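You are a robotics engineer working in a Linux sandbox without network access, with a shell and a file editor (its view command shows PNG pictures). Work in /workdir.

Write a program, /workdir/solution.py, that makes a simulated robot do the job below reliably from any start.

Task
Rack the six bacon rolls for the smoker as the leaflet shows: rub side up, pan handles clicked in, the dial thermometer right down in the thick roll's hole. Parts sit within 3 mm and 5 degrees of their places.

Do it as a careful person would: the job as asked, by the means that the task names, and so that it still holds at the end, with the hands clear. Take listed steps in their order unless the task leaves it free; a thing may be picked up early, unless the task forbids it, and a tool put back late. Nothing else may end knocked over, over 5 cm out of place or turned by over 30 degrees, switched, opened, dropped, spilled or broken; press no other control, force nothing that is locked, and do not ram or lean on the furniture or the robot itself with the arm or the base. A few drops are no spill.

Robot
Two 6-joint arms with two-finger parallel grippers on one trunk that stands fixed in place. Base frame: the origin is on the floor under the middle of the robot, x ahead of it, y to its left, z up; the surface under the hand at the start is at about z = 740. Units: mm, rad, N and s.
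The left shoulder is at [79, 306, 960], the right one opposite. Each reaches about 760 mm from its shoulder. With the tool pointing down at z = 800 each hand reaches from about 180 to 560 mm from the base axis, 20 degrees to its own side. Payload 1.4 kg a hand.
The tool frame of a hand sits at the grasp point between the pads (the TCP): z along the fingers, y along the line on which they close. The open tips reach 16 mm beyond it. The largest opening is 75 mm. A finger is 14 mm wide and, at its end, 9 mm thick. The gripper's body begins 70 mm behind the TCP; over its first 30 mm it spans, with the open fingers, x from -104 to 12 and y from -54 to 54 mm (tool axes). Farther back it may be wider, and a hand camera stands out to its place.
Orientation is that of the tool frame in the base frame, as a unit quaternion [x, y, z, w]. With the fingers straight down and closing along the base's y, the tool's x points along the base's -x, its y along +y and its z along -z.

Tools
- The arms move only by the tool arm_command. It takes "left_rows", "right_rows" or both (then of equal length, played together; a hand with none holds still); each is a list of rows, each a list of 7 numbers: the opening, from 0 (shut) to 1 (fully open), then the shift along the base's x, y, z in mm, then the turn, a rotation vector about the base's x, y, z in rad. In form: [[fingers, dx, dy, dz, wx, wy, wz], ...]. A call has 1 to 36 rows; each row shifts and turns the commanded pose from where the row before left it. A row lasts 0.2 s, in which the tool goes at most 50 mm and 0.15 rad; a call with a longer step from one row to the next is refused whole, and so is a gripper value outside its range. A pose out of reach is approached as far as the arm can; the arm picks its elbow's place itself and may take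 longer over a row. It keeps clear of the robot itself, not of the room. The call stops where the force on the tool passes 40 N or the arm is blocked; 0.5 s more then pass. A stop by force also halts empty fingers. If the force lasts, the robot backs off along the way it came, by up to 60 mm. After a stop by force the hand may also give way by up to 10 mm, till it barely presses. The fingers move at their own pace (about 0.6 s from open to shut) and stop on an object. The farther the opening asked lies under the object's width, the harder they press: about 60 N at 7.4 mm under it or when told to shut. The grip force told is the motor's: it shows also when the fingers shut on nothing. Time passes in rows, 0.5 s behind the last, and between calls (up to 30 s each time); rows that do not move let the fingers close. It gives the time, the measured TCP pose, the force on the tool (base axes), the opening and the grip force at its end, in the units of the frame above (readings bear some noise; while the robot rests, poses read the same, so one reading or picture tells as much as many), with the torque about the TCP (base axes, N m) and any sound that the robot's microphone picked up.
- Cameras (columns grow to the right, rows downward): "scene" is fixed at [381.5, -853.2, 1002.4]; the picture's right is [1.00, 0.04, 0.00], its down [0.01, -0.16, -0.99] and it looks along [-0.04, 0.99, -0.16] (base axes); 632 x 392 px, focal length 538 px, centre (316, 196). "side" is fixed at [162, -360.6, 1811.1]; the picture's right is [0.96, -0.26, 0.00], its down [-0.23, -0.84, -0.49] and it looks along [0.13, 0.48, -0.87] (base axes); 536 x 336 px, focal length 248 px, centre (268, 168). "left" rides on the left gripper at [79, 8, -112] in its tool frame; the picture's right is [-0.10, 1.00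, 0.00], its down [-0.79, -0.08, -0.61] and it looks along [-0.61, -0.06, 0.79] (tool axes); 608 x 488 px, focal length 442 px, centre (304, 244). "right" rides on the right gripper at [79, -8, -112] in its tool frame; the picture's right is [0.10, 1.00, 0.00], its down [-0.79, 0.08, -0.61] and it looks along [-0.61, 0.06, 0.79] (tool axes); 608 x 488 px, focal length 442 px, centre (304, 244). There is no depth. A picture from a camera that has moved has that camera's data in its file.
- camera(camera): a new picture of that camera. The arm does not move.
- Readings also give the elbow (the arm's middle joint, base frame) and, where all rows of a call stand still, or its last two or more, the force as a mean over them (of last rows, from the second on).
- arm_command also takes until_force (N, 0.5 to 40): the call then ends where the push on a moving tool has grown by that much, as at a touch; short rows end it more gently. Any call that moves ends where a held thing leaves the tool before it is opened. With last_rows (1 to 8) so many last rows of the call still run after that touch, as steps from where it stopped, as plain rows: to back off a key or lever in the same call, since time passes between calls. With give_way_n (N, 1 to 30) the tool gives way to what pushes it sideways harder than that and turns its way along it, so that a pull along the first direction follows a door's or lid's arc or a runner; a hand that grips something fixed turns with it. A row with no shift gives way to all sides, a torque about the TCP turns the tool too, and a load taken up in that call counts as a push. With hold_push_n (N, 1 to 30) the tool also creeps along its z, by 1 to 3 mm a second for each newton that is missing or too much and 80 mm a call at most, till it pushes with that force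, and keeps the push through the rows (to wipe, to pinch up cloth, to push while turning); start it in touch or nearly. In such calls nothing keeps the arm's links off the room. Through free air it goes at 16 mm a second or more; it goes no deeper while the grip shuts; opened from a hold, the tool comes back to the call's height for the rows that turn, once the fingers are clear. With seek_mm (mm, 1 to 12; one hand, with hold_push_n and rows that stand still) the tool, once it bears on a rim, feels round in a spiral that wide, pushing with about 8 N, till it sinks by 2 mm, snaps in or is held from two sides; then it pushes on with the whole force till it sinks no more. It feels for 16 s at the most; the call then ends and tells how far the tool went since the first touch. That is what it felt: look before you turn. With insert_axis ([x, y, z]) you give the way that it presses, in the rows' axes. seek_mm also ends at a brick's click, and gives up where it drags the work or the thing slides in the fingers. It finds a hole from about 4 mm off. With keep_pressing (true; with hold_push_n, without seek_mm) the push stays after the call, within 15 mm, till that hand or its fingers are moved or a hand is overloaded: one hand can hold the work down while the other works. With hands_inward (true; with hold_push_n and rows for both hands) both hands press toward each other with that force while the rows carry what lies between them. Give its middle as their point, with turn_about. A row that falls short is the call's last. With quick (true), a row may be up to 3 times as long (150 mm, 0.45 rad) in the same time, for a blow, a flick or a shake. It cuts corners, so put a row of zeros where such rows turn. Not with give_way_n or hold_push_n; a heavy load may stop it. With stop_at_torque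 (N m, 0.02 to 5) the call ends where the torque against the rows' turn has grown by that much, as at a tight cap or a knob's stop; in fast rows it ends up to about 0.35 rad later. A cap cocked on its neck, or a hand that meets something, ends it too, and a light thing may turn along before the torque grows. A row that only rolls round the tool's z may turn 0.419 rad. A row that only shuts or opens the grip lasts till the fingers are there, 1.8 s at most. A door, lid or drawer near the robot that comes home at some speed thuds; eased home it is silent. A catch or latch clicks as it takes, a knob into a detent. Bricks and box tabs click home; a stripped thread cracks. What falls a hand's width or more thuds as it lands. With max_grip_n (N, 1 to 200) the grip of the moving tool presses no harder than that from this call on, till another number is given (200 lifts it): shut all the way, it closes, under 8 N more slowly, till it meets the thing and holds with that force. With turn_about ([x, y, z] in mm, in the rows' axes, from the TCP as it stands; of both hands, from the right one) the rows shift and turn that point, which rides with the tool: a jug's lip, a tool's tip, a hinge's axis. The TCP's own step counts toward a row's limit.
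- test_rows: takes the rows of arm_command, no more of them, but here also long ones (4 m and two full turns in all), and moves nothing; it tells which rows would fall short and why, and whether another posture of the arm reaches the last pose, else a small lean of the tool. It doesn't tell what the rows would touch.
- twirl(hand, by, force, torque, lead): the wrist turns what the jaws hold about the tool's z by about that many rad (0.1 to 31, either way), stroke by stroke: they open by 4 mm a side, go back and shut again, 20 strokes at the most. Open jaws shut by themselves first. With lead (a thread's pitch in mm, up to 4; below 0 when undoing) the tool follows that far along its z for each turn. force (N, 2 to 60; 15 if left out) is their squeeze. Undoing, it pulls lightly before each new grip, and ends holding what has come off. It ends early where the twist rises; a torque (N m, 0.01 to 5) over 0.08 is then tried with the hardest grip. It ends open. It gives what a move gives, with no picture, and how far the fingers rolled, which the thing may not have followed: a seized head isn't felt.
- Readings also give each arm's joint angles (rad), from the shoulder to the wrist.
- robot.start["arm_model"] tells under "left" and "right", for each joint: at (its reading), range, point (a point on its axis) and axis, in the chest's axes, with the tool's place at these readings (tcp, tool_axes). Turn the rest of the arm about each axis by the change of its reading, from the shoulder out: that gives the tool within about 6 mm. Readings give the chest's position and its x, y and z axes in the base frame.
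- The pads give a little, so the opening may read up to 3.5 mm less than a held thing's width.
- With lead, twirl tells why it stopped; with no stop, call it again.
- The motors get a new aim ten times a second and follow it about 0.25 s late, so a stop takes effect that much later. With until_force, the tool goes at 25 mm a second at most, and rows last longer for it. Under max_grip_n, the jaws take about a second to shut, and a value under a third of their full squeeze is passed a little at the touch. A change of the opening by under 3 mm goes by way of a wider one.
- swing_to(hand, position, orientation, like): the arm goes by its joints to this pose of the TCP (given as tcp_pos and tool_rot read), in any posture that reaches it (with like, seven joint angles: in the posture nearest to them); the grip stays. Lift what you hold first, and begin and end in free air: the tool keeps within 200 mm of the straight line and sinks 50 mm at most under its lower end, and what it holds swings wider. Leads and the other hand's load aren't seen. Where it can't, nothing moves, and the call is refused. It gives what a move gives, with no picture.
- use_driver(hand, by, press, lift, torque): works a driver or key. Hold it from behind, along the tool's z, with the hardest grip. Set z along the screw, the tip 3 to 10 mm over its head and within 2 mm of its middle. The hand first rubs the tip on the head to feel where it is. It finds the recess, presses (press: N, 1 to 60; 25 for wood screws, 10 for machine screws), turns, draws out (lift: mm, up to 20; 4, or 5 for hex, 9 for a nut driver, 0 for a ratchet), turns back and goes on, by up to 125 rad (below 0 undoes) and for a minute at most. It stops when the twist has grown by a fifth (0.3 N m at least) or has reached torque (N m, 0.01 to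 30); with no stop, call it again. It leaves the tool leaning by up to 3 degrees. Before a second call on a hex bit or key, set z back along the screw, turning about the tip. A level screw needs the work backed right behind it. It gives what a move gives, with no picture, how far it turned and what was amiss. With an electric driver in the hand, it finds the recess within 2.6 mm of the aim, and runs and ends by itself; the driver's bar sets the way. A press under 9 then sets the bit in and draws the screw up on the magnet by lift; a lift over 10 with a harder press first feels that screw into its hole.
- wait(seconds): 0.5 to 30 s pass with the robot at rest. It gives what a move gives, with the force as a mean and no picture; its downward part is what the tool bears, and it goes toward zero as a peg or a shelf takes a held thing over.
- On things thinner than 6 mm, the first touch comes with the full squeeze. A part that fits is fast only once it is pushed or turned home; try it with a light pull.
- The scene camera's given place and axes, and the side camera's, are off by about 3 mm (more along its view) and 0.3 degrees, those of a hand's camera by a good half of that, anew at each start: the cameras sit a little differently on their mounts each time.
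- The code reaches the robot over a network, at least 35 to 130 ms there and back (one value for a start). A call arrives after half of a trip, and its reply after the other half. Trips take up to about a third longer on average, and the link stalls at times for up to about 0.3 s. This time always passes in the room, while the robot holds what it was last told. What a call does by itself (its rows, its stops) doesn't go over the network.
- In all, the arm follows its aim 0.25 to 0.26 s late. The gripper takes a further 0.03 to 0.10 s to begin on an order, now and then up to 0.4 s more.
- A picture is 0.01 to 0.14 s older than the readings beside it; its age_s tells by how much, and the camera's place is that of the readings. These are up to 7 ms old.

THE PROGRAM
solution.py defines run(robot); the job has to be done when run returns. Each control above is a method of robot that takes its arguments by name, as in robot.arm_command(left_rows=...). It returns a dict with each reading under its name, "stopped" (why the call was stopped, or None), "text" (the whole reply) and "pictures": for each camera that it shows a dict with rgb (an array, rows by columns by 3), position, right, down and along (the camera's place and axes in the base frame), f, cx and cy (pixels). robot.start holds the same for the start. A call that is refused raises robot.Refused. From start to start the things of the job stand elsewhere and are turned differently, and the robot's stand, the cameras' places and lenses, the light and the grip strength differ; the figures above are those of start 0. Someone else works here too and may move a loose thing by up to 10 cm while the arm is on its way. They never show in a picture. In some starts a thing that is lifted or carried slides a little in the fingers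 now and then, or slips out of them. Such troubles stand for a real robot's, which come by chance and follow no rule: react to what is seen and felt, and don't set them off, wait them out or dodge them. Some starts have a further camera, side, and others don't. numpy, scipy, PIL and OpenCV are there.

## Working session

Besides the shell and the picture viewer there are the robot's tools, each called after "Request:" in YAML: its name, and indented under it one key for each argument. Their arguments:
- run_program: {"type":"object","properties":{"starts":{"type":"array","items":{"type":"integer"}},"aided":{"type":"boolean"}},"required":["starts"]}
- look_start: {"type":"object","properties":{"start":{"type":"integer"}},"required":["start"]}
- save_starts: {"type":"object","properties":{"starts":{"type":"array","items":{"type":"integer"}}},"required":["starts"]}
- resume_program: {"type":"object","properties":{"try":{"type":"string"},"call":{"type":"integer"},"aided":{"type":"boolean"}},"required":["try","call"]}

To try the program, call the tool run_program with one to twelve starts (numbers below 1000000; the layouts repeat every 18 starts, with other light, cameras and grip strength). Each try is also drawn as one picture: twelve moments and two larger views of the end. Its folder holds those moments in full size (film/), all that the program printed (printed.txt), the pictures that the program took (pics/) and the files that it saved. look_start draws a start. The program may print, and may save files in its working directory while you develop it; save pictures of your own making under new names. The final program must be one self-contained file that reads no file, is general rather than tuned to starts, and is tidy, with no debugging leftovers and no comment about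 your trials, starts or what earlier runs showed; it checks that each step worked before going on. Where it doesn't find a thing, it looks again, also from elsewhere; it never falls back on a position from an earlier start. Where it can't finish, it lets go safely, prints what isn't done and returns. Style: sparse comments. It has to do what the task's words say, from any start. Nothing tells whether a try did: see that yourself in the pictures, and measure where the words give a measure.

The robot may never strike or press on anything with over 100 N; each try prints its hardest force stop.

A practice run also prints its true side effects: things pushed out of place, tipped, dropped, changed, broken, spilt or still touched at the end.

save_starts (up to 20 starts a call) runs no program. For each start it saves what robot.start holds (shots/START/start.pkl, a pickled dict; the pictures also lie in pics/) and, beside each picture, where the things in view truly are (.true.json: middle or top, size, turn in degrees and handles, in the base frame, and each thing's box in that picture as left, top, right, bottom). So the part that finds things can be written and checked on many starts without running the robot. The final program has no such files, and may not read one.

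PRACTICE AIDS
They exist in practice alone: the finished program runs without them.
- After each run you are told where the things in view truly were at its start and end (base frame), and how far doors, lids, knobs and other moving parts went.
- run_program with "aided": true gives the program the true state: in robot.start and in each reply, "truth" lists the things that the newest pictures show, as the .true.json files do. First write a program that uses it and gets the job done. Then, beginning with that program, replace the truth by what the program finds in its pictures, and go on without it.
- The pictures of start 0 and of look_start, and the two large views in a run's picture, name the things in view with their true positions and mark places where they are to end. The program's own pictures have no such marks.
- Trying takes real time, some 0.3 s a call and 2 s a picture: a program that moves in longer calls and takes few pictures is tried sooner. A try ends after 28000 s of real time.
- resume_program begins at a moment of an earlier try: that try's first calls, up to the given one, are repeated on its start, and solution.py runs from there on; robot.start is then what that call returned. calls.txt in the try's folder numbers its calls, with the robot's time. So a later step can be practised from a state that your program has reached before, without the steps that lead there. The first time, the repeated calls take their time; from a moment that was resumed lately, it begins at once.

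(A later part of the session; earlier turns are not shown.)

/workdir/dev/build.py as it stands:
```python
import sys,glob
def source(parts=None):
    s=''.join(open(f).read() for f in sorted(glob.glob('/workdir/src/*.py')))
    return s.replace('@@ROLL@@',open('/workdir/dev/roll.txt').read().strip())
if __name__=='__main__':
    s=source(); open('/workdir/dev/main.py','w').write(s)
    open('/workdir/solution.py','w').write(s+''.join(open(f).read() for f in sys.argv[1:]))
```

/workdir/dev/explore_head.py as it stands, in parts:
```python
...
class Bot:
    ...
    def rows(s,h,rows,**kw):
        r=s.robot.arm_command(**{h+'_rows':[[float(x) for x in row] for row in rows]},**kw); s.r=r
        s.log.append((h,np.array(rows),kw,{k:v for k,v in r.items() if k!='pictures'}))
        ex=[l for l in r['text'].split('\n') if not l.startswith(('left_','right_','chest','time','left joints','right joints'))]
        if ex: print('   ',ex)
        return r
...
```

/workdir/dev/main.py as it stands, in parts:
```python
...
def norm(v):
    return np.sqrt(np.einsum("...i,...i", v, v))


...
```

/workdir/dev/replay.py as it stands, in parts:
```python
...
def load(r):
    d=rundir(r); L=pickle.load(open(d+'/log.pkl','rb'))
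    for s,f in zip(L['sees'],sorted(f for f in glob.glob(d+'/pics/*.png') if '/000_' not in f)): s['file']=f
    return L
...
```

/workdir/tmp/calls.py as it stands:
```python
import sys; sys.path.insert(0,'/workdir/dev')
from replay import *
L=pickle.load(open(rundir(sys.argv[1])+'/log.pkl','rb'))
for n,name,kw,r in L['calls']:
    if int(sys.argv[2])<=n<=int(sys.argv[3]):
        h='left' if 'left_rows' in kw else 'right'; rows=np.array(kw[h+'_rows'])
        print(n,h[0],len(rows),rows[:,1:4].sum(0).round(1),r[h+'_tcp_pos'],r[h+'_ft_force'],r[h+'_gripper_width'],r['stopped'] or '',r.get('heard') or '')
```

Request:
run_program:
  starts: [12,14,15,16]
  aided: true

```text
start 12: the program ran to its end; ended at 590 s after 353 calls; force stops 0; side effects: none; picture: runs/029_start12/film.png
truly, at the start (base frame, mm): blue drip pan middle [415.0, -8.0, 755.0], turned -90.0 degrees; wire cradle rack middle [334.0, -313.0, 763.0], turned -90.0 degrees; wire cradle rack middle [472.0, -312.0, 763.0], turned -90.0 degrees; slim bacon roll middle [347.0, 488.0, 760.0], turned -12.0 degrees; slim bacon roll middle [321.0, 313.0, 768.0], turned -91.0 degrees; slim bacon roll middle [327.0, 231.0, 768.0], turned -87.0 degrees; slim bacon roll middle [461.0, 236.0, 768.0], turned -90.0 degrees; slim bacon roll middle [460.0, 315.0, 768.0], turned -85.0 degrees; thick bacon roll middle [527.0, 493.0, 767.0], turned 83.0 degrees; dial meat thermometer middle [561.0, 232.0, 798.0], turned -88.0 degrees; red pan handle middle [568.0, -237.0, 795.0], turned 0.0 degrees; red pan handle middle [568.0, -387.0, 795.0], turned 0.0 degrees; rack board middle [432.0, -312.0, 758.0], turned -90.0 degrees; white meat board middle [423.0, 317.0, 780.0], turned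 -88.0 degrees
truly, at the end (base frame, mm): blue drip pan middle [415.0, -8.0, 755.0], turned -90.0 degrees; wire cradle rack middle [474.0, -9.0, 757.0], turned 90.0 degrees; wire cradle rack middle [354.0, -8.0, 757.0], turned -90.0 degrees; slim bacon roll middle [477.0, -85.0, 776.0], turned -90.0 degrees; slim bacon roll middle [474.0, 69.0, 776.0], turned -90.0 degrees; slim bacon roll middle [354.0, -86.0, 776.0], turned -90.0 degrees; slim bacon roll middle [354.0, 70.0, 776.0], turned -90.0 degrees; slim bacon roll middle [476.0, -10.0, 776.0], turned -90.0 degrees; thick bacon roll middle [355.0, -8.0, 781.0], turned -90.0 degrees; dial meat thermometer middle [354.0, -9.0, 810.0], turned 152.0 degrees; red pan handle middle [415.0, -147.0, 789.0], turned -90.0 degrees; red pan handle middle [415.0, 131.0, 789.0], turned 90.0 degrees; white meat board middle [423.0, 317.0, 780.0], turned -88.0 degrees; rack board middle [432.0, -312.0, 758.0], turned -90.0 degrees

start 14: the program ran to its end; ended at 558 s after 334 calls; force stops 0; side effects: none; picture: runs/029_start14/film.png
truly, at the start (base frame, mm): blue drip pan middle [465.0, 42.0, 755.0], turned -90.0 degrees; wire cradle rack middle [372.0, -270.0, 763.0], turned -89.0 degrees; wire cradle rack middle [510.0, -266.0, 763.0], turned -89.0 degrees; slim bacon roll middle [341.0, 449.0, 768.0], turned 79.0 degrees; slim bacon roll middle [368.0, 363.0, 768.0], turned -95.0 degrees; slim bacon roll middle [368.0, 281.0, 768.0], turned -91.0 degrees; slim bacon roll middle [502.0, 276.0, 768.0], turned -94.0 degrees; slim bacon roll middle [507.0, 355.0, 768.0], turned -89.0 degrees; thick bacon roll middle [540.0, 522.0, 767.0], turned -57.0 degrees; dial meat thermometer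 middle [602.0, 265.0, 798.0], turned -92.0 degrees; red pan handle middle [604.0, -189.0, 795.0], turned 1.0 degrees; red pan handle middle [608.0, -339.0, 795.0], turned 1.0 degrees; white meat board middle [470.0, 359.0, 780.0], turned -92.0 degrees; rack board middle [470.0, -267.0, 758.0], turned -89.0 degrees
truly, at the end (base frame, mm): blue drip pan middle [465.0, 42.0, 755.0], turned -90.0 degrees; wire cradle rack middle [403.0, 41.0, 757.0], turned 90.0 degrees; wire cradle rack middle [524.0, 42.0, 757.0], turned -90.0 degrees; slim bacon roll middle [404.0, 120.0, 776.0], turned -90.0 degrees; slim bacon roll middle [403.0, -36.0, 776.0], turned -90.0 degrees; slim bacon roll middle [526.0, 42.0, 776.0], turned -91.0 degrees; slim bacon roll middle [524.0, -37.0, 776.0], turned -90.0 degrees; slim bacon roll middle [524.0, 120.0, 776.0], turned -90.0 degrees; thick bacon roll middle [403.0, 42.0, 781.0], turned -90.0 degrees; dial meat thermometer middle [402.0, 43.0, 810.0], turned -47.0 degrees; red pan handle middle [465.0, -97.0, 789.0], turned 90.0 degrees; red pan handle middle [465.0, 181.0, 789.0], turned 90.0 degrees; white meat board middle [470.0, 359.0, 780.0], turned -92.0 degrees; rack board middle [470.0, -267.0, 758.0], turned -89.0 degrees
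near rack: the rack slipped out

start 15: the program ran to its end; ended at 745 s after 409 calls; force stops 0; side effects: none; picture: runs/029_start15/film.png
truly, at the start (base frame, mm): blue drip pan middle [415.0, -8.0, 755.0], turned -90.0 degrees; wire cradle rack middle [320.0, -324.0, 763.0], turned -91.0 degrees; wire cradle rack middle [458.0, -328.0, 763.0], turned -91.0 degrees; slim bacon roll middle [361.0, 416.0, 768.0], turned 19.0 degrees; slim bacon roll middle [316.0, 317.0, 768.0], turned -98.0 degrees; slim bacon roll middle [312.0, 235.0, 768.0], turned -94.0 degrees; slim bacon roll middle [446.0, 224.0, 768.0], turned -97.0 degrees; slim bacon roll middle [454.0, 302.0, 768.0], turned -92.0 degrees; thick bacon roll middle [502.0, 415.0, 773.0], turned 132.0 degrees; dial meat thermometer middle [552.0, 178.0, 765.0], turned 86.0 degrees; red pan handle middle [556.0, -255.0, 795.0], turned -1.0 degrees; red pan handle middle [552.0, -405.0, 795.0], turned -1.0 degrees; rack board middle [418.0, -327.0, 758.0], turned -91.0 degrees; white meat board middle [418.0, 308.0, 780.0], turned -95.0 degrees
truly, at the end (base frame, mm): blue drip pan middle [415.0, -8.0, 755.0], turned -90.0 degrees; wire cradle rack middle [476.0, -8.0, 757.0], turned -90.0 degrees; wire cradle rack middle [355.0, -8.0, 757.0], turned 90.0 degrees; slim bacon roll middle [476.0, -87.0, 776.0], turned -90.0 degrees; slim bacon roll middle [475.0, -7.0, 776.0], turned -90.0 degrees; slim bacon roll middle [475.0, 70.0, 776.0], turned -90.0 degrees; slim bacon roll middle [355.0, 71.0, 776.0], turned -90.0 degrees; slim bacon roll middle [355.0, -85.0, 776.0], turned -90.0 degrees; thick bacon roll middle [355.0, -8.0, 781.0], turned -90.0 degrees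; dial meat thermometer middle [354.0, -7.0, 810.0], turned -22.0 degrees; red pan handle middle [415.0, -147.0, 789.0], turned 90.0 degrees; red pan handle middle [415.0, 131.0, 789.0], turned 90.0 degrees; rack board middle [418.0, -327.0, 758.0], turned -91.0 degrees; white meat board middle [408.0, 310.0, 780.0], turned -96.0 degrees
truly, parts that move: brown takeout box right front ear turns from 90 (shut) to 0 (open) degrees: -0 at the start, -0 to -0 on the way, -0 at the end; brown takeout box front wall turns from 90 (shut) to 0 (open) degrees: 0 at the start, 0 to 0 on the way, 0 at the end; brown takeout box right inner wall turns from 90 (shut) to 0 (open) degrees: 0 at the start, 0 to 0 on the way, 0 at the end; brown takeout box left front ear turns from 90 (shut) to 0 (open) degrees: -0 at the start, -0 to -0 on the way, -0 at the end
thick roll: it is out of place

start 16: the program ran to its end; ended at 719 s after 448 calls; force stops 0; side effects: none; picture: runs/029_start16/film.png
truly, at the start (base frame, mm): blue drip pan middle [515.0, 92.0, 755.0], turned -90.0 degrees; wire cradle rack middle [415.0, -264.0, 763.0], turned -89.0 degrees; wire cradle rack middle [553.0, -262.0, 763.0], turned -89.0 degrees; slim bacon roll middle [397.0, 522.0, 767.0], turned 160.0 degrees; slim bacon roll middle [413.0, 392.0, 768.0], turned -90.0 degrees; slim bacon roll middle [420.0, 311.0, 768.0], turned -86.0 degrees; slim bacon roll middle [554.0, 317.0, 768.0], turned -89.0 degrees; slim bacon roll middle [552.0, 396.0, 768.0], turned -84.0 degrees; thick bacon roll middle [619.0, 575.0, 767.0], turned -103.0 degrees; dial meat thermometer middle [654.0, 314.0, 798.0], turned -87.0 degrees; red pan handle middle [647.0, -185.0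, 795.0], turned 1.0 degrees; red pan handle middle [650.0, -335.0, 795.0], turned 1.0 degrees; white meat board middle [515.0, 397.0, 780.0], turned -87.0 degrees; rack board middle [513.0, -262.0, 758.0], turned -89.0 degrees
truly, at the end (base frame, mm): blue drip pan middle [515.0, 92.0, 755.0], turned -90.0 degrees; wire cradle rack middle [455.0, 91.0, 757.0], turned -90.0 degrees; wire cradle rack middle [576.0, 92.0, 757.0], turned 90.0 degrees; slim bacon roll middle [455.0, 169.0, 776.0], turned -90.0 degrees; slim bacon roll middle [575.0, 16.0, 776.0], turned -90.0 degrees; slim bacon roll middle [575.0, 93.0, 776.0], turned -90.0 degrees; slim bacon roll middle [575.0, 170.0, 776.0], turned -90.0 degrees; slim bacon roll middle [456.0, 15.0, 776.0], turned -90.0 degrees; thick bacon roll middle [455.0, 92.0, 781.0], turned -90.0 degrees; dial meat thermometer middle [454.0, 91.0, 810.0], turned 168.0 degrees; red pan handle middle [515.0, -47.0, 789.0], turned 90.0 degrees; red pan handle middle [515.0, 231.0, 789.0], turned 90.0 degrees; white meat board middle [515.0, 397.0, 780.0], turned -87.0 degrees; rack board middle [513.0, -262.0, 758.0], turned -89.0 degrees
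near rack: the rack has moved
thick roll: out of reach
thick roll: the thick roll has moved
```

```bash
cd /workdir && python dev/track.py 029_start15 2>&1 | cut -c1-220 | head -40; grep -n "^[A-Z]" runs/029_start15/notes.txt | cut -c1-200 | sed -n 1,80p
```

```text
029_start15 #44 fr(1,0;0) #64 nr(0,0;0) #96 frr(1,-1;0) #119 fmr(-0,1;0) #140 flr(-0,0;0) #161 nrr(0,1;0) #181 nlr(0,1;0) #224 tr(0,0;0) #316 lh(0,0;0) #335 rh(0,0;0)
13:WORK_ON far rack
14:PICK rack1 right w=58 at [ 315.4 -323.3  750.1] z=[0.01, 0.17, -0.99] y=[-1.0, 0.05, 0.0]
19:PUT rack1 w=56.9 final=True at [480.6 -10.2 743.9] z=[0.0, 0.17, -0.98] intool [ 1.9  0.2 20.2]
28:WORK_ON near rack
29:PICK rack0 right w=58 at [ 457.  -330.4  750. ] z=[-0.0, -0.0, -1.0] y=[1.0, -0.04, -0.0]
34:PUT rack0 w=56.8 final=True at [360.9  -6.9 744.1] z=[0.0, -0.0, -1.0] intool [-0.2  0.6 20.7]
42:INSPECT far rack
45:WORK_ON far right roll
46:PICK slim3 left w=43 at [374.9 420.5 768.6] z=[-0.01, 0.41, -0.91] y=[-0.95, -0.3, -0.13]
51:PUT slim3 w=41.7 final=True at [479.9 -89.6 775.8] z=[0.38, -0.13, -0.92] intool [-1.   0.6  9.7]
62:WORK_ON far middle roll
63:PICK slim2 left w=43 at [333.6 315.9 768.1] z=[0.25, -0.05, -0.97] y=[0.16, 0.99, -0.01]
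68:PUT slim2 w=42.3 final=True at [487.  -12.1 775.9] z=[0.25, -0.01, -0.97] intool [-0.4  0.3 10.7]
80:WORK_ON far left roll
81:PICK slim4 left w=43 at [331.4 233.6 768. ] z=[0.13, -0.01, -0.99] y=[0.09, 1.0, 0.01]
86:PUT slim4 w=42.2 final=True at [490.5  64.4 776. ] z=[0.13, -0.01, -0.99] intool [-0.4  0.4 11.8]
97:WORK_ON near right roll
98:PICK slim0 left w=43 at [477.1 297.5 767.7] z=[0.13, -0.02, -0.99] y=[0.06, 1.0, -0.01]
103:PUT slim0 w=41.9 final=True at [365.6 -87.9 776. ] z=[0.12, -0.01, -0.99] intool [0.  0.2 9.9]
113:WORK_ON near left roll
114:PICK slim1 left w=43 at [464.6 218.1 767.9] z=[0.13, -0.04, -0.99] y=[0.15, 0.99, -0.02]
119:PUT slim1 w=42.1 final=True at [369.3  67.2 776.2] z=[0.13, -0.0, -0.99] intool [-1.2  0.3  9.6]
127:INSPECT far right roll
130:WORK_ON thick roll
131:PICK thick left w=55 at [528.3 407.7 773.2] z=[0.09, 0.09, -0.99] y=[-0.64, 0.77, 0.01]
136:PUT thick w=54.0 final=False at [439.9 303.9 773.2] z=[0.0, -0.12, -0.99] intool [-0.8 -0.7  9.5]
144:WORK_ON thick roll
145:PICK thick left w=55 at [440.  305.8 775. ] z=[0.0, -0.0, -1.0] y=[-0.99, 0.12, -0.0]
150:PUT thick w=53.8 final=True at [367.9 -12.2 781.1] z=[-0.0, 0.01, -1.0] intool [-0.8  0.5 10.1]
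159:INSPECT thick roll
162:WORK_ON thermometer
163:PICK ther left w=47 at [611.3 165.7 762.3] z=[0.45, 0.18, -0.87] y=[0.1, 0.96, 0.25]
168:PUT ther w=45.2 final=False at [368.4 312.1 772.8] z=[0.46, -0.24, -0.86] intool [-2.3  0.6 11.3]
176:WORK_ON thermometer
177:PICK ther left w=47 at [367.4 311.2 774.6] z=[-0.33, 0.42, -0.85] y=[0.79, 0.62, 0.0]
182:PUT ther w=45.1 final=True at [371.6 -12.2 850.9] z=[0.6, -0.64, -0.48] intool [-5.3  0.6  6.4]
184:LOCATE thick
195:INSPECT thermometer
198:WORK_ON left handle
199:PICK handle0 right w=18 at [ 558.3 -416.   824.9] z=[0.14, -0.39, -0.91] y=[0.98, -0.05, 0.17]
204:PUT handle0 w=17.4 final=True at [436.3 124.8 820.2] z=[0.38, 0.17, -0.91] intool [0.7 0.8 7.4]
216:WORK_ON right handle
217:PICK handle1 right w=18 at [ 567.3 -266.6  824.6] z=[-0.0, -0.0, -1.0] y=[1.0, -0.05, -0.0]
222:PUT handle1 w=17.5 final=True at [ 429.1 -154.4  819.8] z=[-0.01, 0.02, -1.0] intool [-0.3  0.6  6.1]
231:INSPECT left handle
234:WORK_ON thick roll
235:PICK ther left w=47 at [371.1 -11.3 851.2] z=[0.26, 0.18, -0.95] y=[-0.68, 0.73, -0.05]
240:PUT ther w=45.0 final=False at [558.  195.5 838.9] z=[0.34, -0.04, -0.94] intool [-1.3  0.7  0.5]
242:LOCATE meatB
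252:WORK_ON thick roll
253:PICK thick left w=55 at [370.6 -15.8 784. ] z=[-0.07, -0.01, -1.0] y=[0.01, 1.0, -0.01]
258:PUT thick w=53.7 final=True at [372.9 -11.3 781.2] z=[-0.01, 0.01, -1.0] intool [ 0.2  0.7 10.3]
266:WORK_ON thermometer
267:PICK ther left w=47 at [556.9 196.8 838.4] z=[0.33, -0.04, -0.94] y=[0.13, 0.99, 0.0]
272:PUT ther w=45.1 final=True at [372.6 -11.6 850.9] z=[0.29, -0.17, -0.94] intool [-2.7  0.6  2.2]
280:INSPECT left handle
283:BACK_OFF 
```

View /workdir/runs/029_start15/film.png

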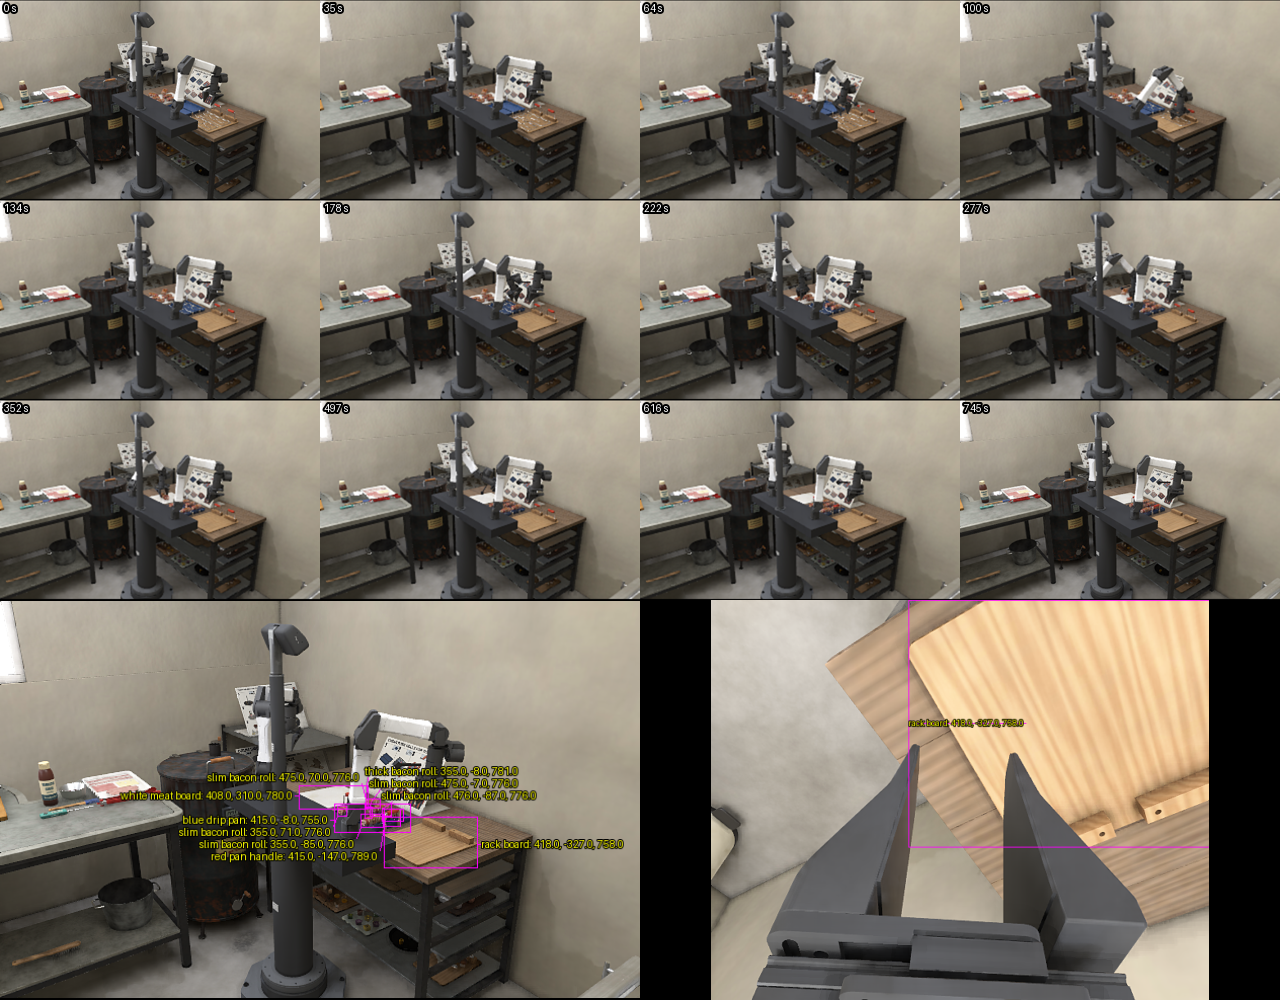

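```bash
cd /workdir && sed -n 162,197p runs/029_start15/notes.txt | cut -c1-260; sed -n 231,233p runs/029_start15/notes.txt | cut -c1-400; cat > tmp/tr.py <<'EOF'
import sys,pickle,glob,numpy as np
L=pickle.load(open(glob.glob(f'/workdir/runs/{sys.argv[1]}*')[0]+'/log.pkl','rb')); last={}
for s in L['sees']:
    for t in s['truth'] or []:
        if any(k in t['name'] for k in sys.argv[2:]):
            v=np.r_[t['centre'],t['yaw'],t['tilt']]; k=t['name']
            if k not in last or abs(v-last[k]).max()>.6: print(s['n'],k,v.round(1)); last[k]=v
EOF
python tmp/tr.py 029_start15 "meat board" thick
```

```text
WORK_ON thermometer
PICK ther left w=47 at [611.3 165.7 762.3] z=[0.45, 0.18, -0.87] y=[0.1, 0.96, 0.25]
 #235 l 0.1s ther 0.69/0.5
 #237 l 0.2s ther 0.68/0.6, meatB 0.78/0.1
 #245 l 0.2s ther 0.82/0.7
 #255 l 0.1s ther 0.87/0.9 (1.6,0.4,1.2;0,2)
PUT ther w=45.2 final=False at [368.4 312.1 772.8] z=[0.46, -0.24, -0.86] intool [-2.3  0.6 11.3]
 #257 l 0.4s pan 0.76/0.3, thick 0.77/0.2, slim1 0.77/0.3, ther 0.86/1.0 (-0.2,0.1,1.2;0,1), meatB 0.88/0.2 (9.8,-1.5,-0.3;1,0), slim4 0.78/0.4
     m#258 [-9.7  0.5  0.5  0.3 -0.   0.1] F [1.8, -0.2, -1.2]
 #259 l 0.3s ther 0.60/1.0 (-0.3,-0.6,0.7;0,1), meatB 0.80/0.2 (9.7,-1.6,-0.3;1,0), slim4 0.80/0.4
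     m#260 [-2.5 -0.1  0.1  0.2 -0.   0.1] F [0.4, 1.7, 0.8]
 #261 l 0.2s ther 0.62/1.0 (-0.3,0.2,0.3;0,1), meatB 0.80/0.2 (9.7,-1.6,-0.3;1,0), slim4 0.81/0.3
 #264 l 0.3s pan 0.78/0.3, ther 0.69/1.0 (-1.1,1.8,0.3;0,-2), meatB 0.87/0.3 (9.3,-1.6,-0.3;1,0), slim4 0.80/0.7
  => off [-1.8 -0.7 -0.4  0.   1.8  0.1]
WORK_ON thermometer
PICK ther left w=47 at [367.4 311.2 774.6] z=[-0.33, 0.42, -0.85] y=[0.79, 0.62, 0.0]
 #266 l 0.1s ther 0.79/0.9
 #268 l 0.1s ther 0.80/0.9
 #270 l 0.1s ther 0.82/1.0
 #273 l 0.2s ther 0.93/1.0 (-0.3,0.8,1.1;0,-0)
PUT ther w=45.1 final=True at [371.6 -12.2 850.9] z=[0.6, -0.64, -0.48] intool [-5.3  0.6  6.4]
 #275 l 0.3s ther 0.92/1.0 (1.8,-1.1,-1.2;0,-1), handle0, rackB 0.95/0.7, handle1 0.81/0.8
LOCATE thick
 #277 l 0.5s pan 0.86/0.7, slim0 0.89/0.9, thick 0.88/0.6, slim1 0.89/1.0, slim2 0.89/0.7, ther 0.88/1.0 (1.0,-0.1,-1.2;0,0), rack0 0.93/0.4 (0.2,0.1,1.3;0,0), rack1 0.98/0.2
 #279 l 0.2s ther 0.92/1.0 (1.3,-2.0,-1.0;0,0), handle0 0.89/0.8, rackB 0.94/0.6, handle1 0.78/0.8
     m#280 [-0.4 -0.5 36.5 -0.1  0.2 -0.1] F [0.3, 0.2, -0.2]
     m#281 [-0.4  0.1 36.4 -0.2  0.2  0. ] F [1.0, 0.1, 0.8]
 #282 l 0.4s slim3 0.75/0.4, ther 0.94/1.0 (1.8,-2.2,-0.8;0,0), handle0 0.88/0.8, rackB 0.95/0.6, handle1 0.78/0.8
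     m#283 [ 1.3  0.2 26.8 -0.1 -0.4  0.1] F [-0.1, -0.1, 0.3]
     m#284 [ 3.  -1.3 -0.7  0.  -1.2 -0.2] F [-1.3, 2.2, 3.6]
 #287 l 0.7s slim0 0.80/0.2, ther 0.85/0.8 (4.1,-4.0,0.8;0,-2), handle0 0.89/0.8, rackB 0.88/0.7, handle1 0.76/0.3
  => off [ 3.6 -0.6  0.6 -0.3 -1.9 -0.1]
 #289 l 0.6s pan 0.95/0.3, slim0 0.86/0.9, thick 0.76/0.7, slim1 0.84/0.2, slim2 0.89/0.4, slim3 0.85/0.9, ther 0.85/0.8*, slim4 0.90/1.0, rack0 0.97/0.1, rack1 0.93/0.2, handle1 0.82/0.2
INSPECT thermometer
 #291 l 0.7s pan 0.94/0.5, slim0 0.85/0.7, thick 0.82/0.7, slim1 0.86/0.4, slim2 0.90/0.7, slim3 0.84/0.8, ther 0.65/0.7, slim4 0.89/1.0, rack0 0.92/0.2, rack1 0.96/0.3
 #294 r 1.3s pan 0.92/0.5, slim2 0.75/1.0, slim3 0.70/0.5, ther 0.70/0.6, slim4 0.77/0.8, rack0 0.86/0.3 (0.1,-0.0,1.5;0,1), rack1 0.95/0.3
INSPECT left handle
 #338 l 0.7s pan 0.91/0.3, slim0 0.85/0.7, thick 0.82/0.7, slim1 0.85/0.4, slim2 0.93/0.7, slim3 0.85/0.9, ther 0.64/0.7, slim4 0.89/1.0, rack0 0.90/0.2 (0.2,0.1,1.6;0,1), rack1 0.95/0.3, handle0 0.89/0.2
 #341 r 0.8s pan 0.83/0.4, slim0 0.62/1.0*, thick 0.63/0.4** (-7.4,-0.1,0.7;2,7), slim1 0.64/0.6, slim2 0.75/1.0, slim3 0.69/0.5, ther 0.69/0.3, slim4 0.75/0.9, rack0 0.89/0.3 (0.1,-0.2,1.8;0,1), rack1 0.96/0.3, handle0 0.90/0.4, handle1 0.89/0.4
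4 thick bacon roll [502. 415. 773. 132.   0.]
4 white meat board [418. 308. 780. -95.   0.]
198 thick bacon roll [502. 414. 799. 132.   0.]
200 thick bacon roll [418. 309. 815.  -5.   1.]
202 thick bacon roll [418. 309. 783.  -5.   1.]
204 thick bacon roll [418. 309. 775.  -5.   1.]
207 thick bacon roll [418. 309. 773.  -5.   0.]
217 thick bacon roll [417. 309. 800.  -5.   0.]
219 thick bacon roll [356.  -7. 823. -90.   1.]
221 thick bacon roll [355.  -7. 791. -90.   1.]
224 thick bacon roll [355.  -8. 782. -90.   1.]
227 thick bacon roll [355.  -8. 781. -90.   0.]
245 white meat board [417. 308. 780. -95.   0.]
255 white meat board [408. 310. 780. -96.   0.]
287 thick bacon roll [356.  -9. 781. -90.   0.]
374 thick bacon roll [356.  -9. 807. -90.   0.]
376 thick bacon roll [357.  -7. 820. -90.   2.]
378 thick bacon roll [355.  -9. 790. -90.   2.]
380 thick bacon roll [355.  -9. 782. -90.   2.]
383 thick bacon roll [355.  -8. 781. -90.   0.]
```

```bash
cd /workdir && python tmp/calls.py 029_start15 234 256 | cut -c1-230; RAW=1 SC=.7 C=3 python dev/replay.py 029_start15:235,237,245,255,338,341
```

```text
234 l 15 [ 323.7 -271.6 -160.2] [582.0, 158.7, 841.9] [-3.2, 1.4, 0.1] 60.7  
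236 l 8 [  3.2  12.2 -44.3] [585.6, 169.2, 797.9] [0.5, -0.7, -0.1] 60.7  
238 l 6 [  1.5   7.2 -25. ] [590.6, 176.0, 775.3] [-1.0, 0.0, 0.7] 60.7  
239 l 2 [-2.6  0.7 -2.2] [591.0, 176.4, 774.1] [-1.1, -0.5, 1.9] 60.7  
240 l 2 [-2.8  0.4 -1.2] [590.6, 175.9, 773.9] [-1.3, -0.1, 1.2] 60.7  
241 l 2 [-2.4  0.8 -1. ] [590.7, 176.5, 773.7] [4.0, -2.9, 3.7] 60.7  
242 l 2 [-2.5  0.3 -0.9] [589.9, 176.3, 773.0] [-0.1, 0.0, 3.3] 61.0  
243 l 2 [-1.6  0.4 -0.3] [589.6, 175.9, 773.0] [2.7, -1.0, 2.5] 60.9  
244 l 2 [-1.4  0.6 -0.3] [589.6, 176.2, 773.3] [4.6, -1.8, 4.2] 60.8  
246 l 2 [-1.5  1.  -2. ] [589.0, 177.2, 772.6] [4.7, -2.6, 4.9] 60.9  
247 l 2 [-1.1  0.2 -0.9] [588.6, 177.4, 772.3] [1.7, -1.5, 4.0] 60.9  
248 l 2 [-0.7  0.  -0.6] [588.6, 177.2, 772.1] [2.6, -2.4, 4.8] 60.9  
249 l 2 [-0.7  0.1 -0.5] [588.4, 177.4, 771.8] [1.6, -0.6, 5.9] 61.1  
250 l 2 [-0.6  0.  -0.4] [588.5, 177.5, 772.0] [4.6, -2.9, 6.1] 60.7  
251 l 2 [-0.7 -0.  -0.5] [588.4, 177.4, 771.9] [5.2, -2.9, 6.8] 61.1  
252 l 2 [-0.6  0.  -0.4] [588.2, 177.3, 771.7] [4.5, -2.0, 7.0] 61.1  
253 l 1 [0. 0. 0.] [585.1, 180.0, 770.2] [5.0, -0.4, 6.1] 45.2  
254 l 16 [-2.9  2.7 78.8] [565.1, 181.7, 837.1] [-1.3, -1.1, -0.2] 45.2  
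256 l 16 [-228.   137.2    6.7] [335.5, 322.1, 845.3] [-0.2, 0.6, -0.5] 45.2  
```

View /workdir/tmp/m.png

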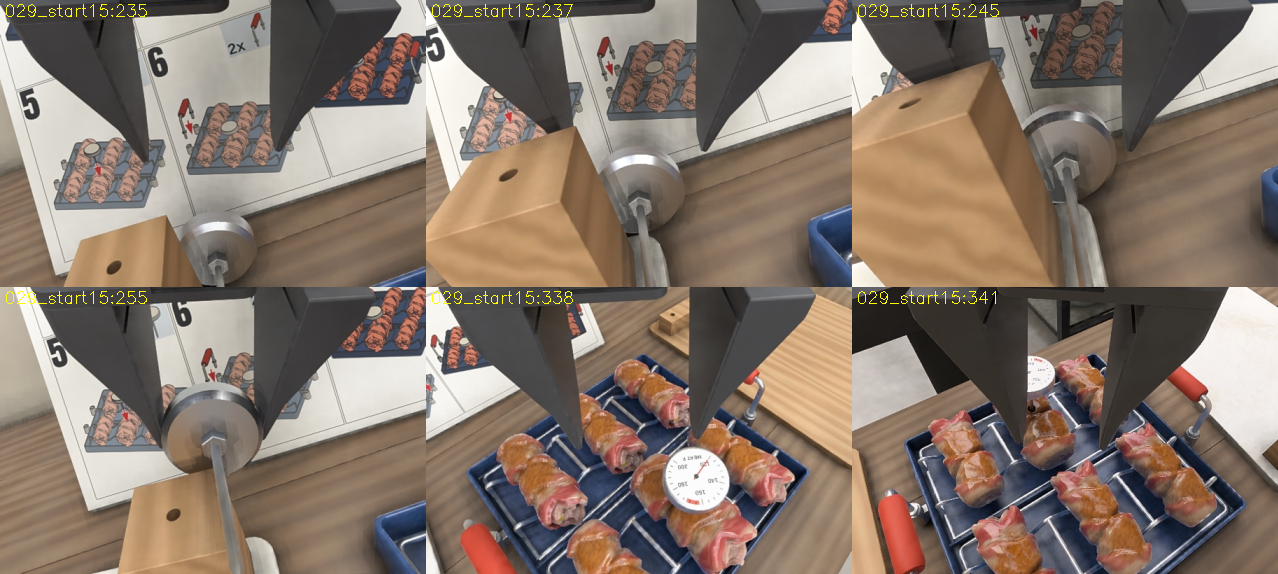

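```bash
cd /workdir && python dev/track.py 029_start12 029_start14 029_start16 | cut -c1-400; grep -n -B7 -A6 "MISHAP" runs/029_start16/notes.txt | cut -c1-230; python tmp/tr.py 029_start16 thick | head -20
cat > tmp/t30.py <<'EOF'
import sys,pickle,glob,numpy as np
out=[]
for d in sorted(glob.glob('/workdir/runs/02[369]*')):
    try: L=pickle.load(open(d+'/log.pkl','rb'))
    except Exception: continue
    prev=None; acc=np.zeros(3); mx=0; k=0
    for n,name,kw,r in L['calls']:
        h='left' if 'left_rows' in kw else 'right'; rows=np.array(kw[h+'_rows']); cmd=rows[:,1:4].sum(0); p=np.array(r[h+'_tcp_pos'])
        if prev is not None and len(rows)==2 and np.linalg.norm(cmd)<7:
            acc=acc+cmd-(p-np.array(prev[h+'_tcp_pos'])); mx=max(mx,np.linalg.norm(acc)); k+=1
        else:
            if k: out.append((mx,k,d[-11:],n))
            acc=np.zeros(3); mx=0; k=0
        prev=r
out.sort(reverse=True); print(len(out),np.percentile([o[0] for o in out],[50,90,99]).round(1)); print([(round(o[0],1),*o[1:]) for o in out[:14]])
EOF
python tmp/t30.py
```

```text
029_start12 #50 fr(-1,-1;0) #74 nr(-1,0;0) #104 frr(2,1;0) #126 fmr(1,-2;0) #147 flr(-1,-1;0) #166 nrr(-1,0;0) #185 nlr(-1,0;0) #246 tr(0,0;0) #321 lh(0,0;0) #345 rh(0,0;0)
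029_start14 #50 fr(-1,0;0) #84 nr(-1,0;0) #112 frr(-1,-1;0) #133 fmr(-0,0;-1) #153 flr(-1,0;0) #172 nrr(-2,-1;0) #175 nrr(-2,0;0) #216 nlr(-1,0;0) #247 tr(-2,0;0) #305 lh(0,0;0) #326 rh(0,0;0)
029_start16 #51 nr(-2,0;0) #93 fr(1,0;0) #120 nr(0,-1;0) #149 frr(-0,1;1) #170 fmr(-0,1;0) #191 flr(-0,0;0) #209 nrr(1,1;0) #244 nlr(0,-1;0) #320 tr(-1,0;0) #385 rh(0,0;0) #413 lh(0,0;0)
64-WORK_ON near rack
65-PICK rack1 right w=58 at [ 549.1 -343.9  749.9] z=[0.01, -0.42, -0.91] y=[1.0, 0.02, -0.0]
66- #96 r 0.2s rack1!! 0.11/0.7** (139.6,-76.3,0.4;0,0), rackB 0.97/0.2, handle1 0.83/0.5
67-LOCATE rack1
68- #98 r 1.2s handle0 0.90/0.9, rackB 0.96/0.6, handle1 0.84/0.9
69- #100 r 1.2s handle0 0.87/0.9, rackB 0.93/0.5, handle1 0.75/0.3
70- #102 r 0.8s pan 0.86/0.3, rack0 0.95/0.5, handle0 0.83/0.9, rackB 0.93/0.6, handle1 0.83/0.4, rack1 0.96/1.0
71:MISHAP the rack has moved
72-BACK_OFF 
73-WORK_ON near rack
74-PICK rack1 right w=58 at [ 409.3 -268.6  750.1] z=[-0.01, 0.42, -0.91] y=[-1.0, -0.02, 0.0]
75- #104 r 0.2s pan 0.71/0.5, meatB 1.00/0.1, slim4 0.70/0.7, rack1 0.95/0.7
76- #106 r 0.1s pan 0.78/0.2, rack1 0.91/0.6
77- #108 r 0.2s pan 0.82/0.1, rack1 0.89/0.6
--
203- #275 l 0.4s thick 0.72/0.7** (-0.5,2.3,2.1;-2,-27), ther 0.71/0.4, meatB 0.98/0.2
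204-  => off [-0.7 13.1  7.9 -4.7 -0.  -1.2]
205-WORK_ON thick roll
206-PICK thick left w=52 at [524.6 405.9 779.1] z=[0.16, -0.41, -0.9] y=[0.67, 0.72, -0.21]
207- #277 l 0.5s pan 0.91/0.2, slim1 0.78/0.5, slim2 0.74/0.2, slim3 0.79/0.7, thick 0.62/1.0 (-1.0,2.2,2.8;-1,-26), ther 0.92/0.8, meatB 0.98/0.5, rack1 0.90/0.1
208- #279 l 0.6s pan 0.72/0.2, slim1 0.72/0.2, slim3 0.76/0.5, meatB 0.95/0.3
209- #281 l 0.5s pan 0.70/0.2, slim3 0.76/0.3, thick 0.68/1.0** (0.2,0.5,1.5;-1,-10), meatB 0.94/0.2
210:MISHAP out of reach
211-BACK_OFF 
212-WORK_ON thick roll
213-PICK thick left w=51 at [524.9 403.1 778.5] z=[0.05, -0.5, -0.86] y=[-0.61, -0.7, 0.37]
214- #284 l 0.2s thick 0.70/1.0 (-0.2,1.3,1.9;-1,-7), meatB 0.99/0.2
215- #286 l 0.2s thick 0.72/1.0 (0.2,0.6,1.4;-1,-7), meatB 0.99/0.1
216- #289 l 0.1s thick 0.75/1.0 (0.1,0.3,1.5;-1,-7)
--
224- #301 l 0.4s thick!! 0.80/0.9** (13.6,2.3,10.2;1,31), meatB 0.99/0.3
225-LOCATE thick
226- #303 l 0.4s thick 0.68/1.0** (-2.1,-5.5,11.7;0,19), meatB 1.00/0.3
227-  => off [  7.1 -17.2  -5.4  10.9  -2.7  -2. ]
228-WORK_ON thick roll
229-PICK thick left w=55 at [418.1 381.9 784.9] z=[-0.33, -0.07, -0.94] y=[0.94, 0.02, -0.33]
230- #305 l 0.7s pan 0.97/0.2, slim3 0.64/0.4, thick 0.83/0.8** (-0.4,0.3,2.2;1,1), meatB 1.00/0.2
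231:MISHAP the thick roll has moved
232-BACK_OFF 
233:MISHAP out of reach
234-WORK_ON thick roll
235-PICK thick left w=55 at [412.1 387.9 775.4] z=[-0.02, -0.01, -1.0] y=[1.0, 0.06, -0.03]
236- #307 l 0.2s pan 0.92/0.2, thick 0.86/0.9 (-0.2,1.1,2.5;1,1), meatB 1.00/0.2
237- #309 l 0.2s pan 1.00/0.0, thick 0.87/1.0 (-0.3,1.0,1.7;1,1), meatB 1.00/0.1
238- #311 l 0.2s thick 0.89/1.0 (-0.3,0.8,1.7;1,1), meatB 1.00/0.1
239- #314 l 0.2s pan 1.00/0.0, thick 0.89/1.0 (0.5,1.5,2.2;0,1)
4 thick bacon roll [ 619.  575.  767. -103.   77.]
262 thick bacon roll [615. 573. 787. -97.  83.]
264 thick bacon roll [ 513.  396.  822. -133.   50.]
266 thick bacon roll [512. 291. 943.  71.  86.]
268 thick bacon roll [ 509.  396.  816. -131.   50.]
270 thick bacon roll [ 516.  397.  790. -132.   48.]
272 thick bacon roll [ 516.  397.  783. -132.   48.]
275 thick bacon roll [ 525.  407.  777. -131.   77.]
292 thick bacon roll [ 525.  410.  801. -127.   77.]
294 thick bacon roll [ 438.  392.  820. -176.   35.]
296 thick bacon roll [ 440.  393.  789. -176.   33.]
298 thick bacon roll [ 439.  393.  781. -176.   33.]
301 thick bacon roll [ 425.  392.  773. -178.    0.]
314 thick bacon roll [ 424.  392.  800. -177.    0.]
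316 thick bacon roll [458.  91. 822. -91.   1.]
318 thick bacon roll [456.  91. 790. -90.   1.]
320 thick bacon roll [454.  92. 781. -90.   0.]
323 thick bacon roll [455.  91. 781. -90.   0.]
326 thick bacon roll [455.  92. 781. -90.   0.]
207 [ 1.1  2.6 10.3]
[(np.float64(18.7), 13, '029_start15', 253), (np.float64(10.9), 20, '026_start17', 290), (np.float64(10.6), 16, '029_start16', 91), (np.float64(5.5), 2, '026_start17', 263), (np.float64(4.4), 7, '026_start10', 309), (np.float64(3.9), 11, '029_start12', 283), (np.float64(3.8), 2, '029_start15', 91), (np.float64(3.8), 5, '026_start13', 56), (np.float64(3.5), 2, '029_start16', 50), (np.float64(3.4), 3, '029_start15', 312), (np.float64(3.4), 4, '/026_start8', 312), (np.float64(3.2), 5, '029_start16', 426), (np.float64(3.2), 1, '026_start15', 235), (np.float64(3.2), 4, '029_start14', 301)]
```

```bash
cd /workdir && python tmp/calls.py 029_start16 70 94 | cut -c1-200; sed -n 1,63p runs/029_start16/notes.txt | cut -c1-250 | grep -v "^     m#"; python tmp/calls.py 026_start17 268 293 | cut -c1-200; grep -n -B12 "#29[0-3]" runs/026_start17/notes.txt | grep "PUT\|PICK"
```

```text
71 l 5 [  0.3  -0.3 -21.1] [574.4, 93.6, 775.4] [-2.7, 2.2, 3.1] 56.7  
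72 l 2 [ 0.8 -0.1 -1.8] [574.2, 92.6, 774.7] [-0.8, 0.8, 3.7] 56.7  
73 l 2 [ 0.9  0.5 -1.2] [573.9, 92.4, 774.2] [-3.6, 3.3, 6.6] 56.7  
74 l 2 [ 1.1  0.6 -0.9] [574.0, 92.5, 774.4] [2.6, 1.3, 6.5] 56.6  
75 l 2 [ 1.   0.6 -1. ] [574.1, 92.5, 773.9] [-2.8, 2.3, 6.6] 56.6  
76 l 2 [ 0.8  0.5 -0.6] [574.2, 92.6, 773.8] [1.2, 1.4, 7.5] 56.6  
77 l 2 [ 0.7  0.4 -0.5] [574.4, 92.2, 773.5] [-3.2, 2.8, 5.8] 56.6  
79 l 2 [ 0.2  0.6 -0.6] [574.3, 92.6, 773.4] [2.2, 1.3, 7.3] 56.6  
80 l 2 [ 0.5  0.4 -0.4] [574.3, 92.7, 773.3] [-2.4, 1.1, 6.3] 56.6  
81 l 2 [ 0.5  0.3 -0.4] [574.4, 92.9, 773.2] [-2.4, 1.0, 6.4] 56.6  
82 l 2 [ 0.4  0.2 -0.3] [574.8, 92.9, 772.4] [-2.8, 1.5, 7.0] 56.6  
83 l 2 [0.2 0.2 0.1] [574.9, 93.2, 772.4] [-3.6, 0.5, 8.0] 56.6  
85 l 2 [0.1 0.1 0.1] [574.8, 92.8, 771.7] [-1.9, 1.3, 6.5] 56.6  
86 l 2 [0.2 0.3 0.4] [574.9, 92.5, 772.1] [1.2, 1.1, 6.3] 56.6  
87 l 2 [0.1 0.4 0.2] [574.7, 92.6, 772.4] [-0.8, 0.1, 6.4] 56.6  
88 l 2 [0.2 0.4 0.1] [574.7, 92.6, 772.5] [-0.6, 0.3, 5.9] 56.6  
89 l 2 [0.2 0.4 0. ] [574.9, 93.0, 772.7] [-2.1, 1.4, 4.9] 56.6  
91 l 1 [0. 0. 0.] [580.5, 96.7, 768.8] [-2.6, 0.8, 0.4] 65.5  
92 l 10 [-1.2 16.1 57.2] [582.0, 112.9, 822.5] [0.6, 0.8, -0.5] 65.4  
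94 l 16 [-321.3  317.4  176.9] [261.0, 432.2, 999.6] [1.0, 0.7, 1.2] 65.4  
 #4 l 0.5s pan 0.90/0.7*
 #6 l 0.2s pan 0.87/0.7
 #8 l 0.1s pan 0.95/0.5
 #10 l 9.7s slim0 0.88/0.9** (4.4,4.5,-3.8;-1,3), slim1 0.92/1.0* (3.3,4.0,-0.8;-1,2), slim2 0.88/0.9* (2.9,4.8,-1.7;-1,2), slim3 0.84/1.0* (3.4,-3.3,8.8;-1,2), thick 0.84/1.0** (3.1,1.8,2.7;-2,0), ther 0.72/1.0 (0.2,2.1,3.0;0,0), meatB 0.98/0.7* (2.
 #12 l 0.5s slim1 0.87/0.2 (2.9,3.3,0.6;-1,2), thick 0.84/1.0 (4.5,3.1,1.9;-1,-0), meatB 0.99/0.2 (2.8,4.3,0.1;-0,0)
 #14 l 1.0s pan 0.90/0.7, slim0 0.91/1.0, slim1 0.87/0.2, slim2 0.91/1.0, slim3 0.76/0.1 (0.2,0.1,1.9;-1,1), ther 0.91/0.7 (-1.4,0.1,2.5;0,0), meatB 0.99/0.7 (-0.4,1.3,0.2;-0,0), slim4 0.93/1.0* (0.8,-0.9,-1.9;-0,1)
 #17 r 0.4s pan 0.90/0.7*
 #19 r 0.5s pan 0.88/0.8, slim0 0.80/1.0, slim1 0.78/0.8, slim2 0.78/0.4, slim3 0.77/0.3, thick 0.80/1.0 (1.8,0.9,0.6;-1,-0), ther 0.68/0.8, meatB 0.97/0.6, slim4 0.83/0.5
 #21 r 2.0s pan 0.91/0.3, rack0 0.97/1.0 (-0.3,-1.5,0.5;0,0), rack1 0.75/0.8 (1.2,-79.4,0.5;0,0), handle0 0.80/1.0 (2.6,-0.2,-2.2;-0,0), rackB 0.95/0.7* (-0.9,-2.5,-0.1;-0,0)
 #23 r 0.4s rack0 0.97/0.8, handle0 0.72/0.3 (1.7,-0.6,-1.3;-0,0), rackB 0.90/0.4 (-0.7,-2.3,-0.0;0,0)
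 #25 r 0.4s pan 0.89/0.4, rack0 0.96/0.4, rack1 0.70/0.2 (1.6,-78.7,0.5;0,0), handle0 0.87/0.9, rackB 0.91/0.4 (-0.5,-1.6,-0.1;0,0)
 #27 r 0.4s 
 #30 l 0.4s pan 0.91/0.6, rack0 0.98/0.5, rack1 0.78/0.2 (1.4,-78.7,0.5;0,0), handle0 0.90/0.9, rackB 0.93/0.5 (-0.6,-1.5,-0.1;0,0)
 #33 r 0.4s rack0 0.97/0.6, handle0 0.84/0.9, rackB 0.94/0.5 (-0.5,-1.5,-0.1;0,0), handle1 0.87/0.9 (1.4,-1.3,-1.3;-0,0)
WORK_ON far rack
PICK rack0 right w=58 at [ 546.9 -267.2  750.1] z=[-0.01, 0.42, -0.91] y=[-1.0, -0.02, 0.0]
 #35 r 0.4s slim0 0.68/0.7, meatB 0.99/0.1, slim4 0.70/0.6, rack0 0.96/0.7, rack1 0.81/0.4 (1.4,-78.7,0.5;0,0), handle0 0.91/0.2, rackB 0.77/0.3 (-0.5,-1.4,-0.1;0,0)
 #38 r 0.1s rack0 0.89/0.6, rack1 0.82/0.4 (1.4,-78.5,0.4;0,0)
 #40 r 0.2s rack0 0.87/0.6, rack1 0.82/0.4 (1.4,-78.5,0.4;0,0)
 #43 r 0.3s rack0 0.85/0.6 (0.5,-1.7,0.7;0,0), handle0 0.83/0.3
PUT rack0 w=56.6 final=False at [452.4  88.7 744. ] z=[-0.01, 0.42, -0.91] intool [ 5.1 -0.7 21.5]
 #45 r 0.3s pan 0.73/0.2, slim2 0.68/0.5, meatB 0.99/0.1, slim4 0.64/0.9, rack0 0.86/0.6 (0.7,-2.0,0.6;0,-0)
 #49 r 0.2s slim4 0.78/0.8, rack0 0.84/0.6 (-0.8,-0.2,-0.3;0,0)
 #51 r 0.2s slim4 0.80/0.5, rack0 0.87/0.6 (0.4,-0.7,0.4;-0,0)
 #54 r 0.3s pan 0.71/0.3, slim2 0.65/0.5, slim3 0.75/0.7 (1.0,-0.8,1.8;-1,1), slim4 0.78/1.0, rack0 0.94/0.7 (0.8,-2.1,1.5;-0,0)
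  => off [-0.9 -1.1  1.   0.1  0.1 -0.2]
WORK_ON far rack
PICK rack0 left w=58 at [451.5  87.4 745.1] z=[-0.0, 0.26, -0.97] y=[1.0, -0.0, -0.0]
 #57 l 0.2s pan 0.98/0.1, rack0 0.95/0.6
 #59 l 0.1s rack0 0.96/0.5
 #61 l 0.1s rack0 0.94/0.4
 #65 l 0.1s pan 0.99/0.0, rack0 0.93/0.3 (-0.3,-0.6,1.5;0,0)
PUT rack0 w=56.7 final=True at [570.9  87.7 743.9] z=[0.0, -0.26, -0.97] intool [-2.8 -0.9 21.5]
 #67 l 0.2s pan 1.00/0.0, rack0 0.92/0.3 (1.7,0.6,-1.7;-0,-0)
 #70 l 0.1s pan 0.99/0.0, rack0 0.93/0.3 (1.8,-0.5,-1.1;-0,-1)
 #78 l 0.1s pan 0.99/0.0, rack0 0.91/0.3 (1.3,-1.1,-3.2;-0,-0)
 #84 l 0.1s pan 1.00/0.0, rack0 0.92/0.3 (0.9,-0.1,-4.1;0,-0)
 #90 l 0.1s pan 1.00/0.0, rack0 0.92/0.3* (1.1,-0.7,-3.2;-0,1)
 #93 l 0.1s pan 0.98/0.1, rack0 0.94/0.5
  => off [-0.7 -1.   0.1 -0.2 -1.1 -0.1]
268 r 2 [-0.5 -0.3 -0.2] [418.5, -150.1, 852.1] [0.2, 0.3, 1.0] 17.4  
269 r 2 [-0.7 -0.2 -0.3] [418.6, -149.7, 851.1] [0.7, -1.1, 0.6] 17.4  
270 r 2 [-0.8 -0.4  0.2] [418.5, -150.0, 850.8] [1.7, 0.0, 0.5] 17.4  
271 r 2 [-0.7 -0.3  0.4] [418.4, -150.1, 850.9] [0.7, 0.1, 0.7] 17.4  
272 r 2 [-0.7 -0.2  0.3] [418.2, -150.3, 851.4] [0.5, 0.2, -0.7] 17.4  
274 r 2 [-0.6 -0.3  0. ] [418.1, -150.4, 852.1] [-0.4, 0.1, -0.1] 17.4  
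275 r 2 [-0.5 -0.2 -0.3] [417.9, -149.9, 852.0] [0.3, 0.1, -0.7] 17.4  
276 r 2 [-0.4 -0.4 -0.2] [417.9, -150.1, 851.9] [2.6, 0.9, 0.9] 17.4  
277 r 2 [-0.4 -0.3 -0.2] [417.7, -150.6, 851.5] [1.2, 0.6, 0.2] 17.4  
278 r 2 [-0.3 -0.1  0. ] [417.8, -150.4, 851.6] [-2.2, 0.2, -0.4] 17.4  
279 r 2 [-0.4 -0.2 -0. ] [417.7, -150.4, 851.7] [1.0, 1.5, 0.8] 17.4  
280 r 2 [-0.3 -0.2 -0.1] [417.7, -150.4, 851.7] [1.5, 0.8, 0.2] 17.4  
282 r 2 [-0.8 -0.3 -0.1] [417.5, -150.2, 851.2] [0.4, 0.6, 0.4] 17.4  
283 r 2 [-0.5 -0.3  0.1] [417.4, -150.2, 851.3] [2.7, 0.4, 0.7] 17.4  
284 r 2 [-0.4 -0.3  0.1] [417.4, -150.2, 851.2] [3.4, 0.5, 0.6] 17.4  
285 r 2 [-0.4 -0.3  0.1] [417.4, -150.6, 851.2] [0.5, 0.5, -0.3] 17.4  
286 r 2 [-0.4 -0.1  0.1] [417.4, -150.6, 851.2] [0.5, 0.6, 0.6] 17.4  
287 r 2 [-0.4 -0.1  0.1] [416.9, -150.0, 851.2] [3.1, 0.3, 0.9] 17.4  
288 r 2 [-0.2 -0.4  0.2] [417.2, -150.2, 851.2] [0.9, 0.0, -0.1] 17.4  
290 r 7 [ -1.   -0.4 -12.1] [418.2, -150.2, 841.0] [1.7, 1.2, 0.4] 17.4  
291 r 9 [ -0.   -0.  -18.3] [421.1, -149.3, 827.1] [3.8, 0.4, 10.0] 17.4  
292 r 3 [ 0.1 -0.  -3.9] [421.1, -148.7, 826.1] [4.1, -0.1, 17.5] 17.4  
293 r 3 [-0. -0. -4.] [420.5, -147.9, 824.3] [2.1, -1.1, 21.3] 17.4  
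```

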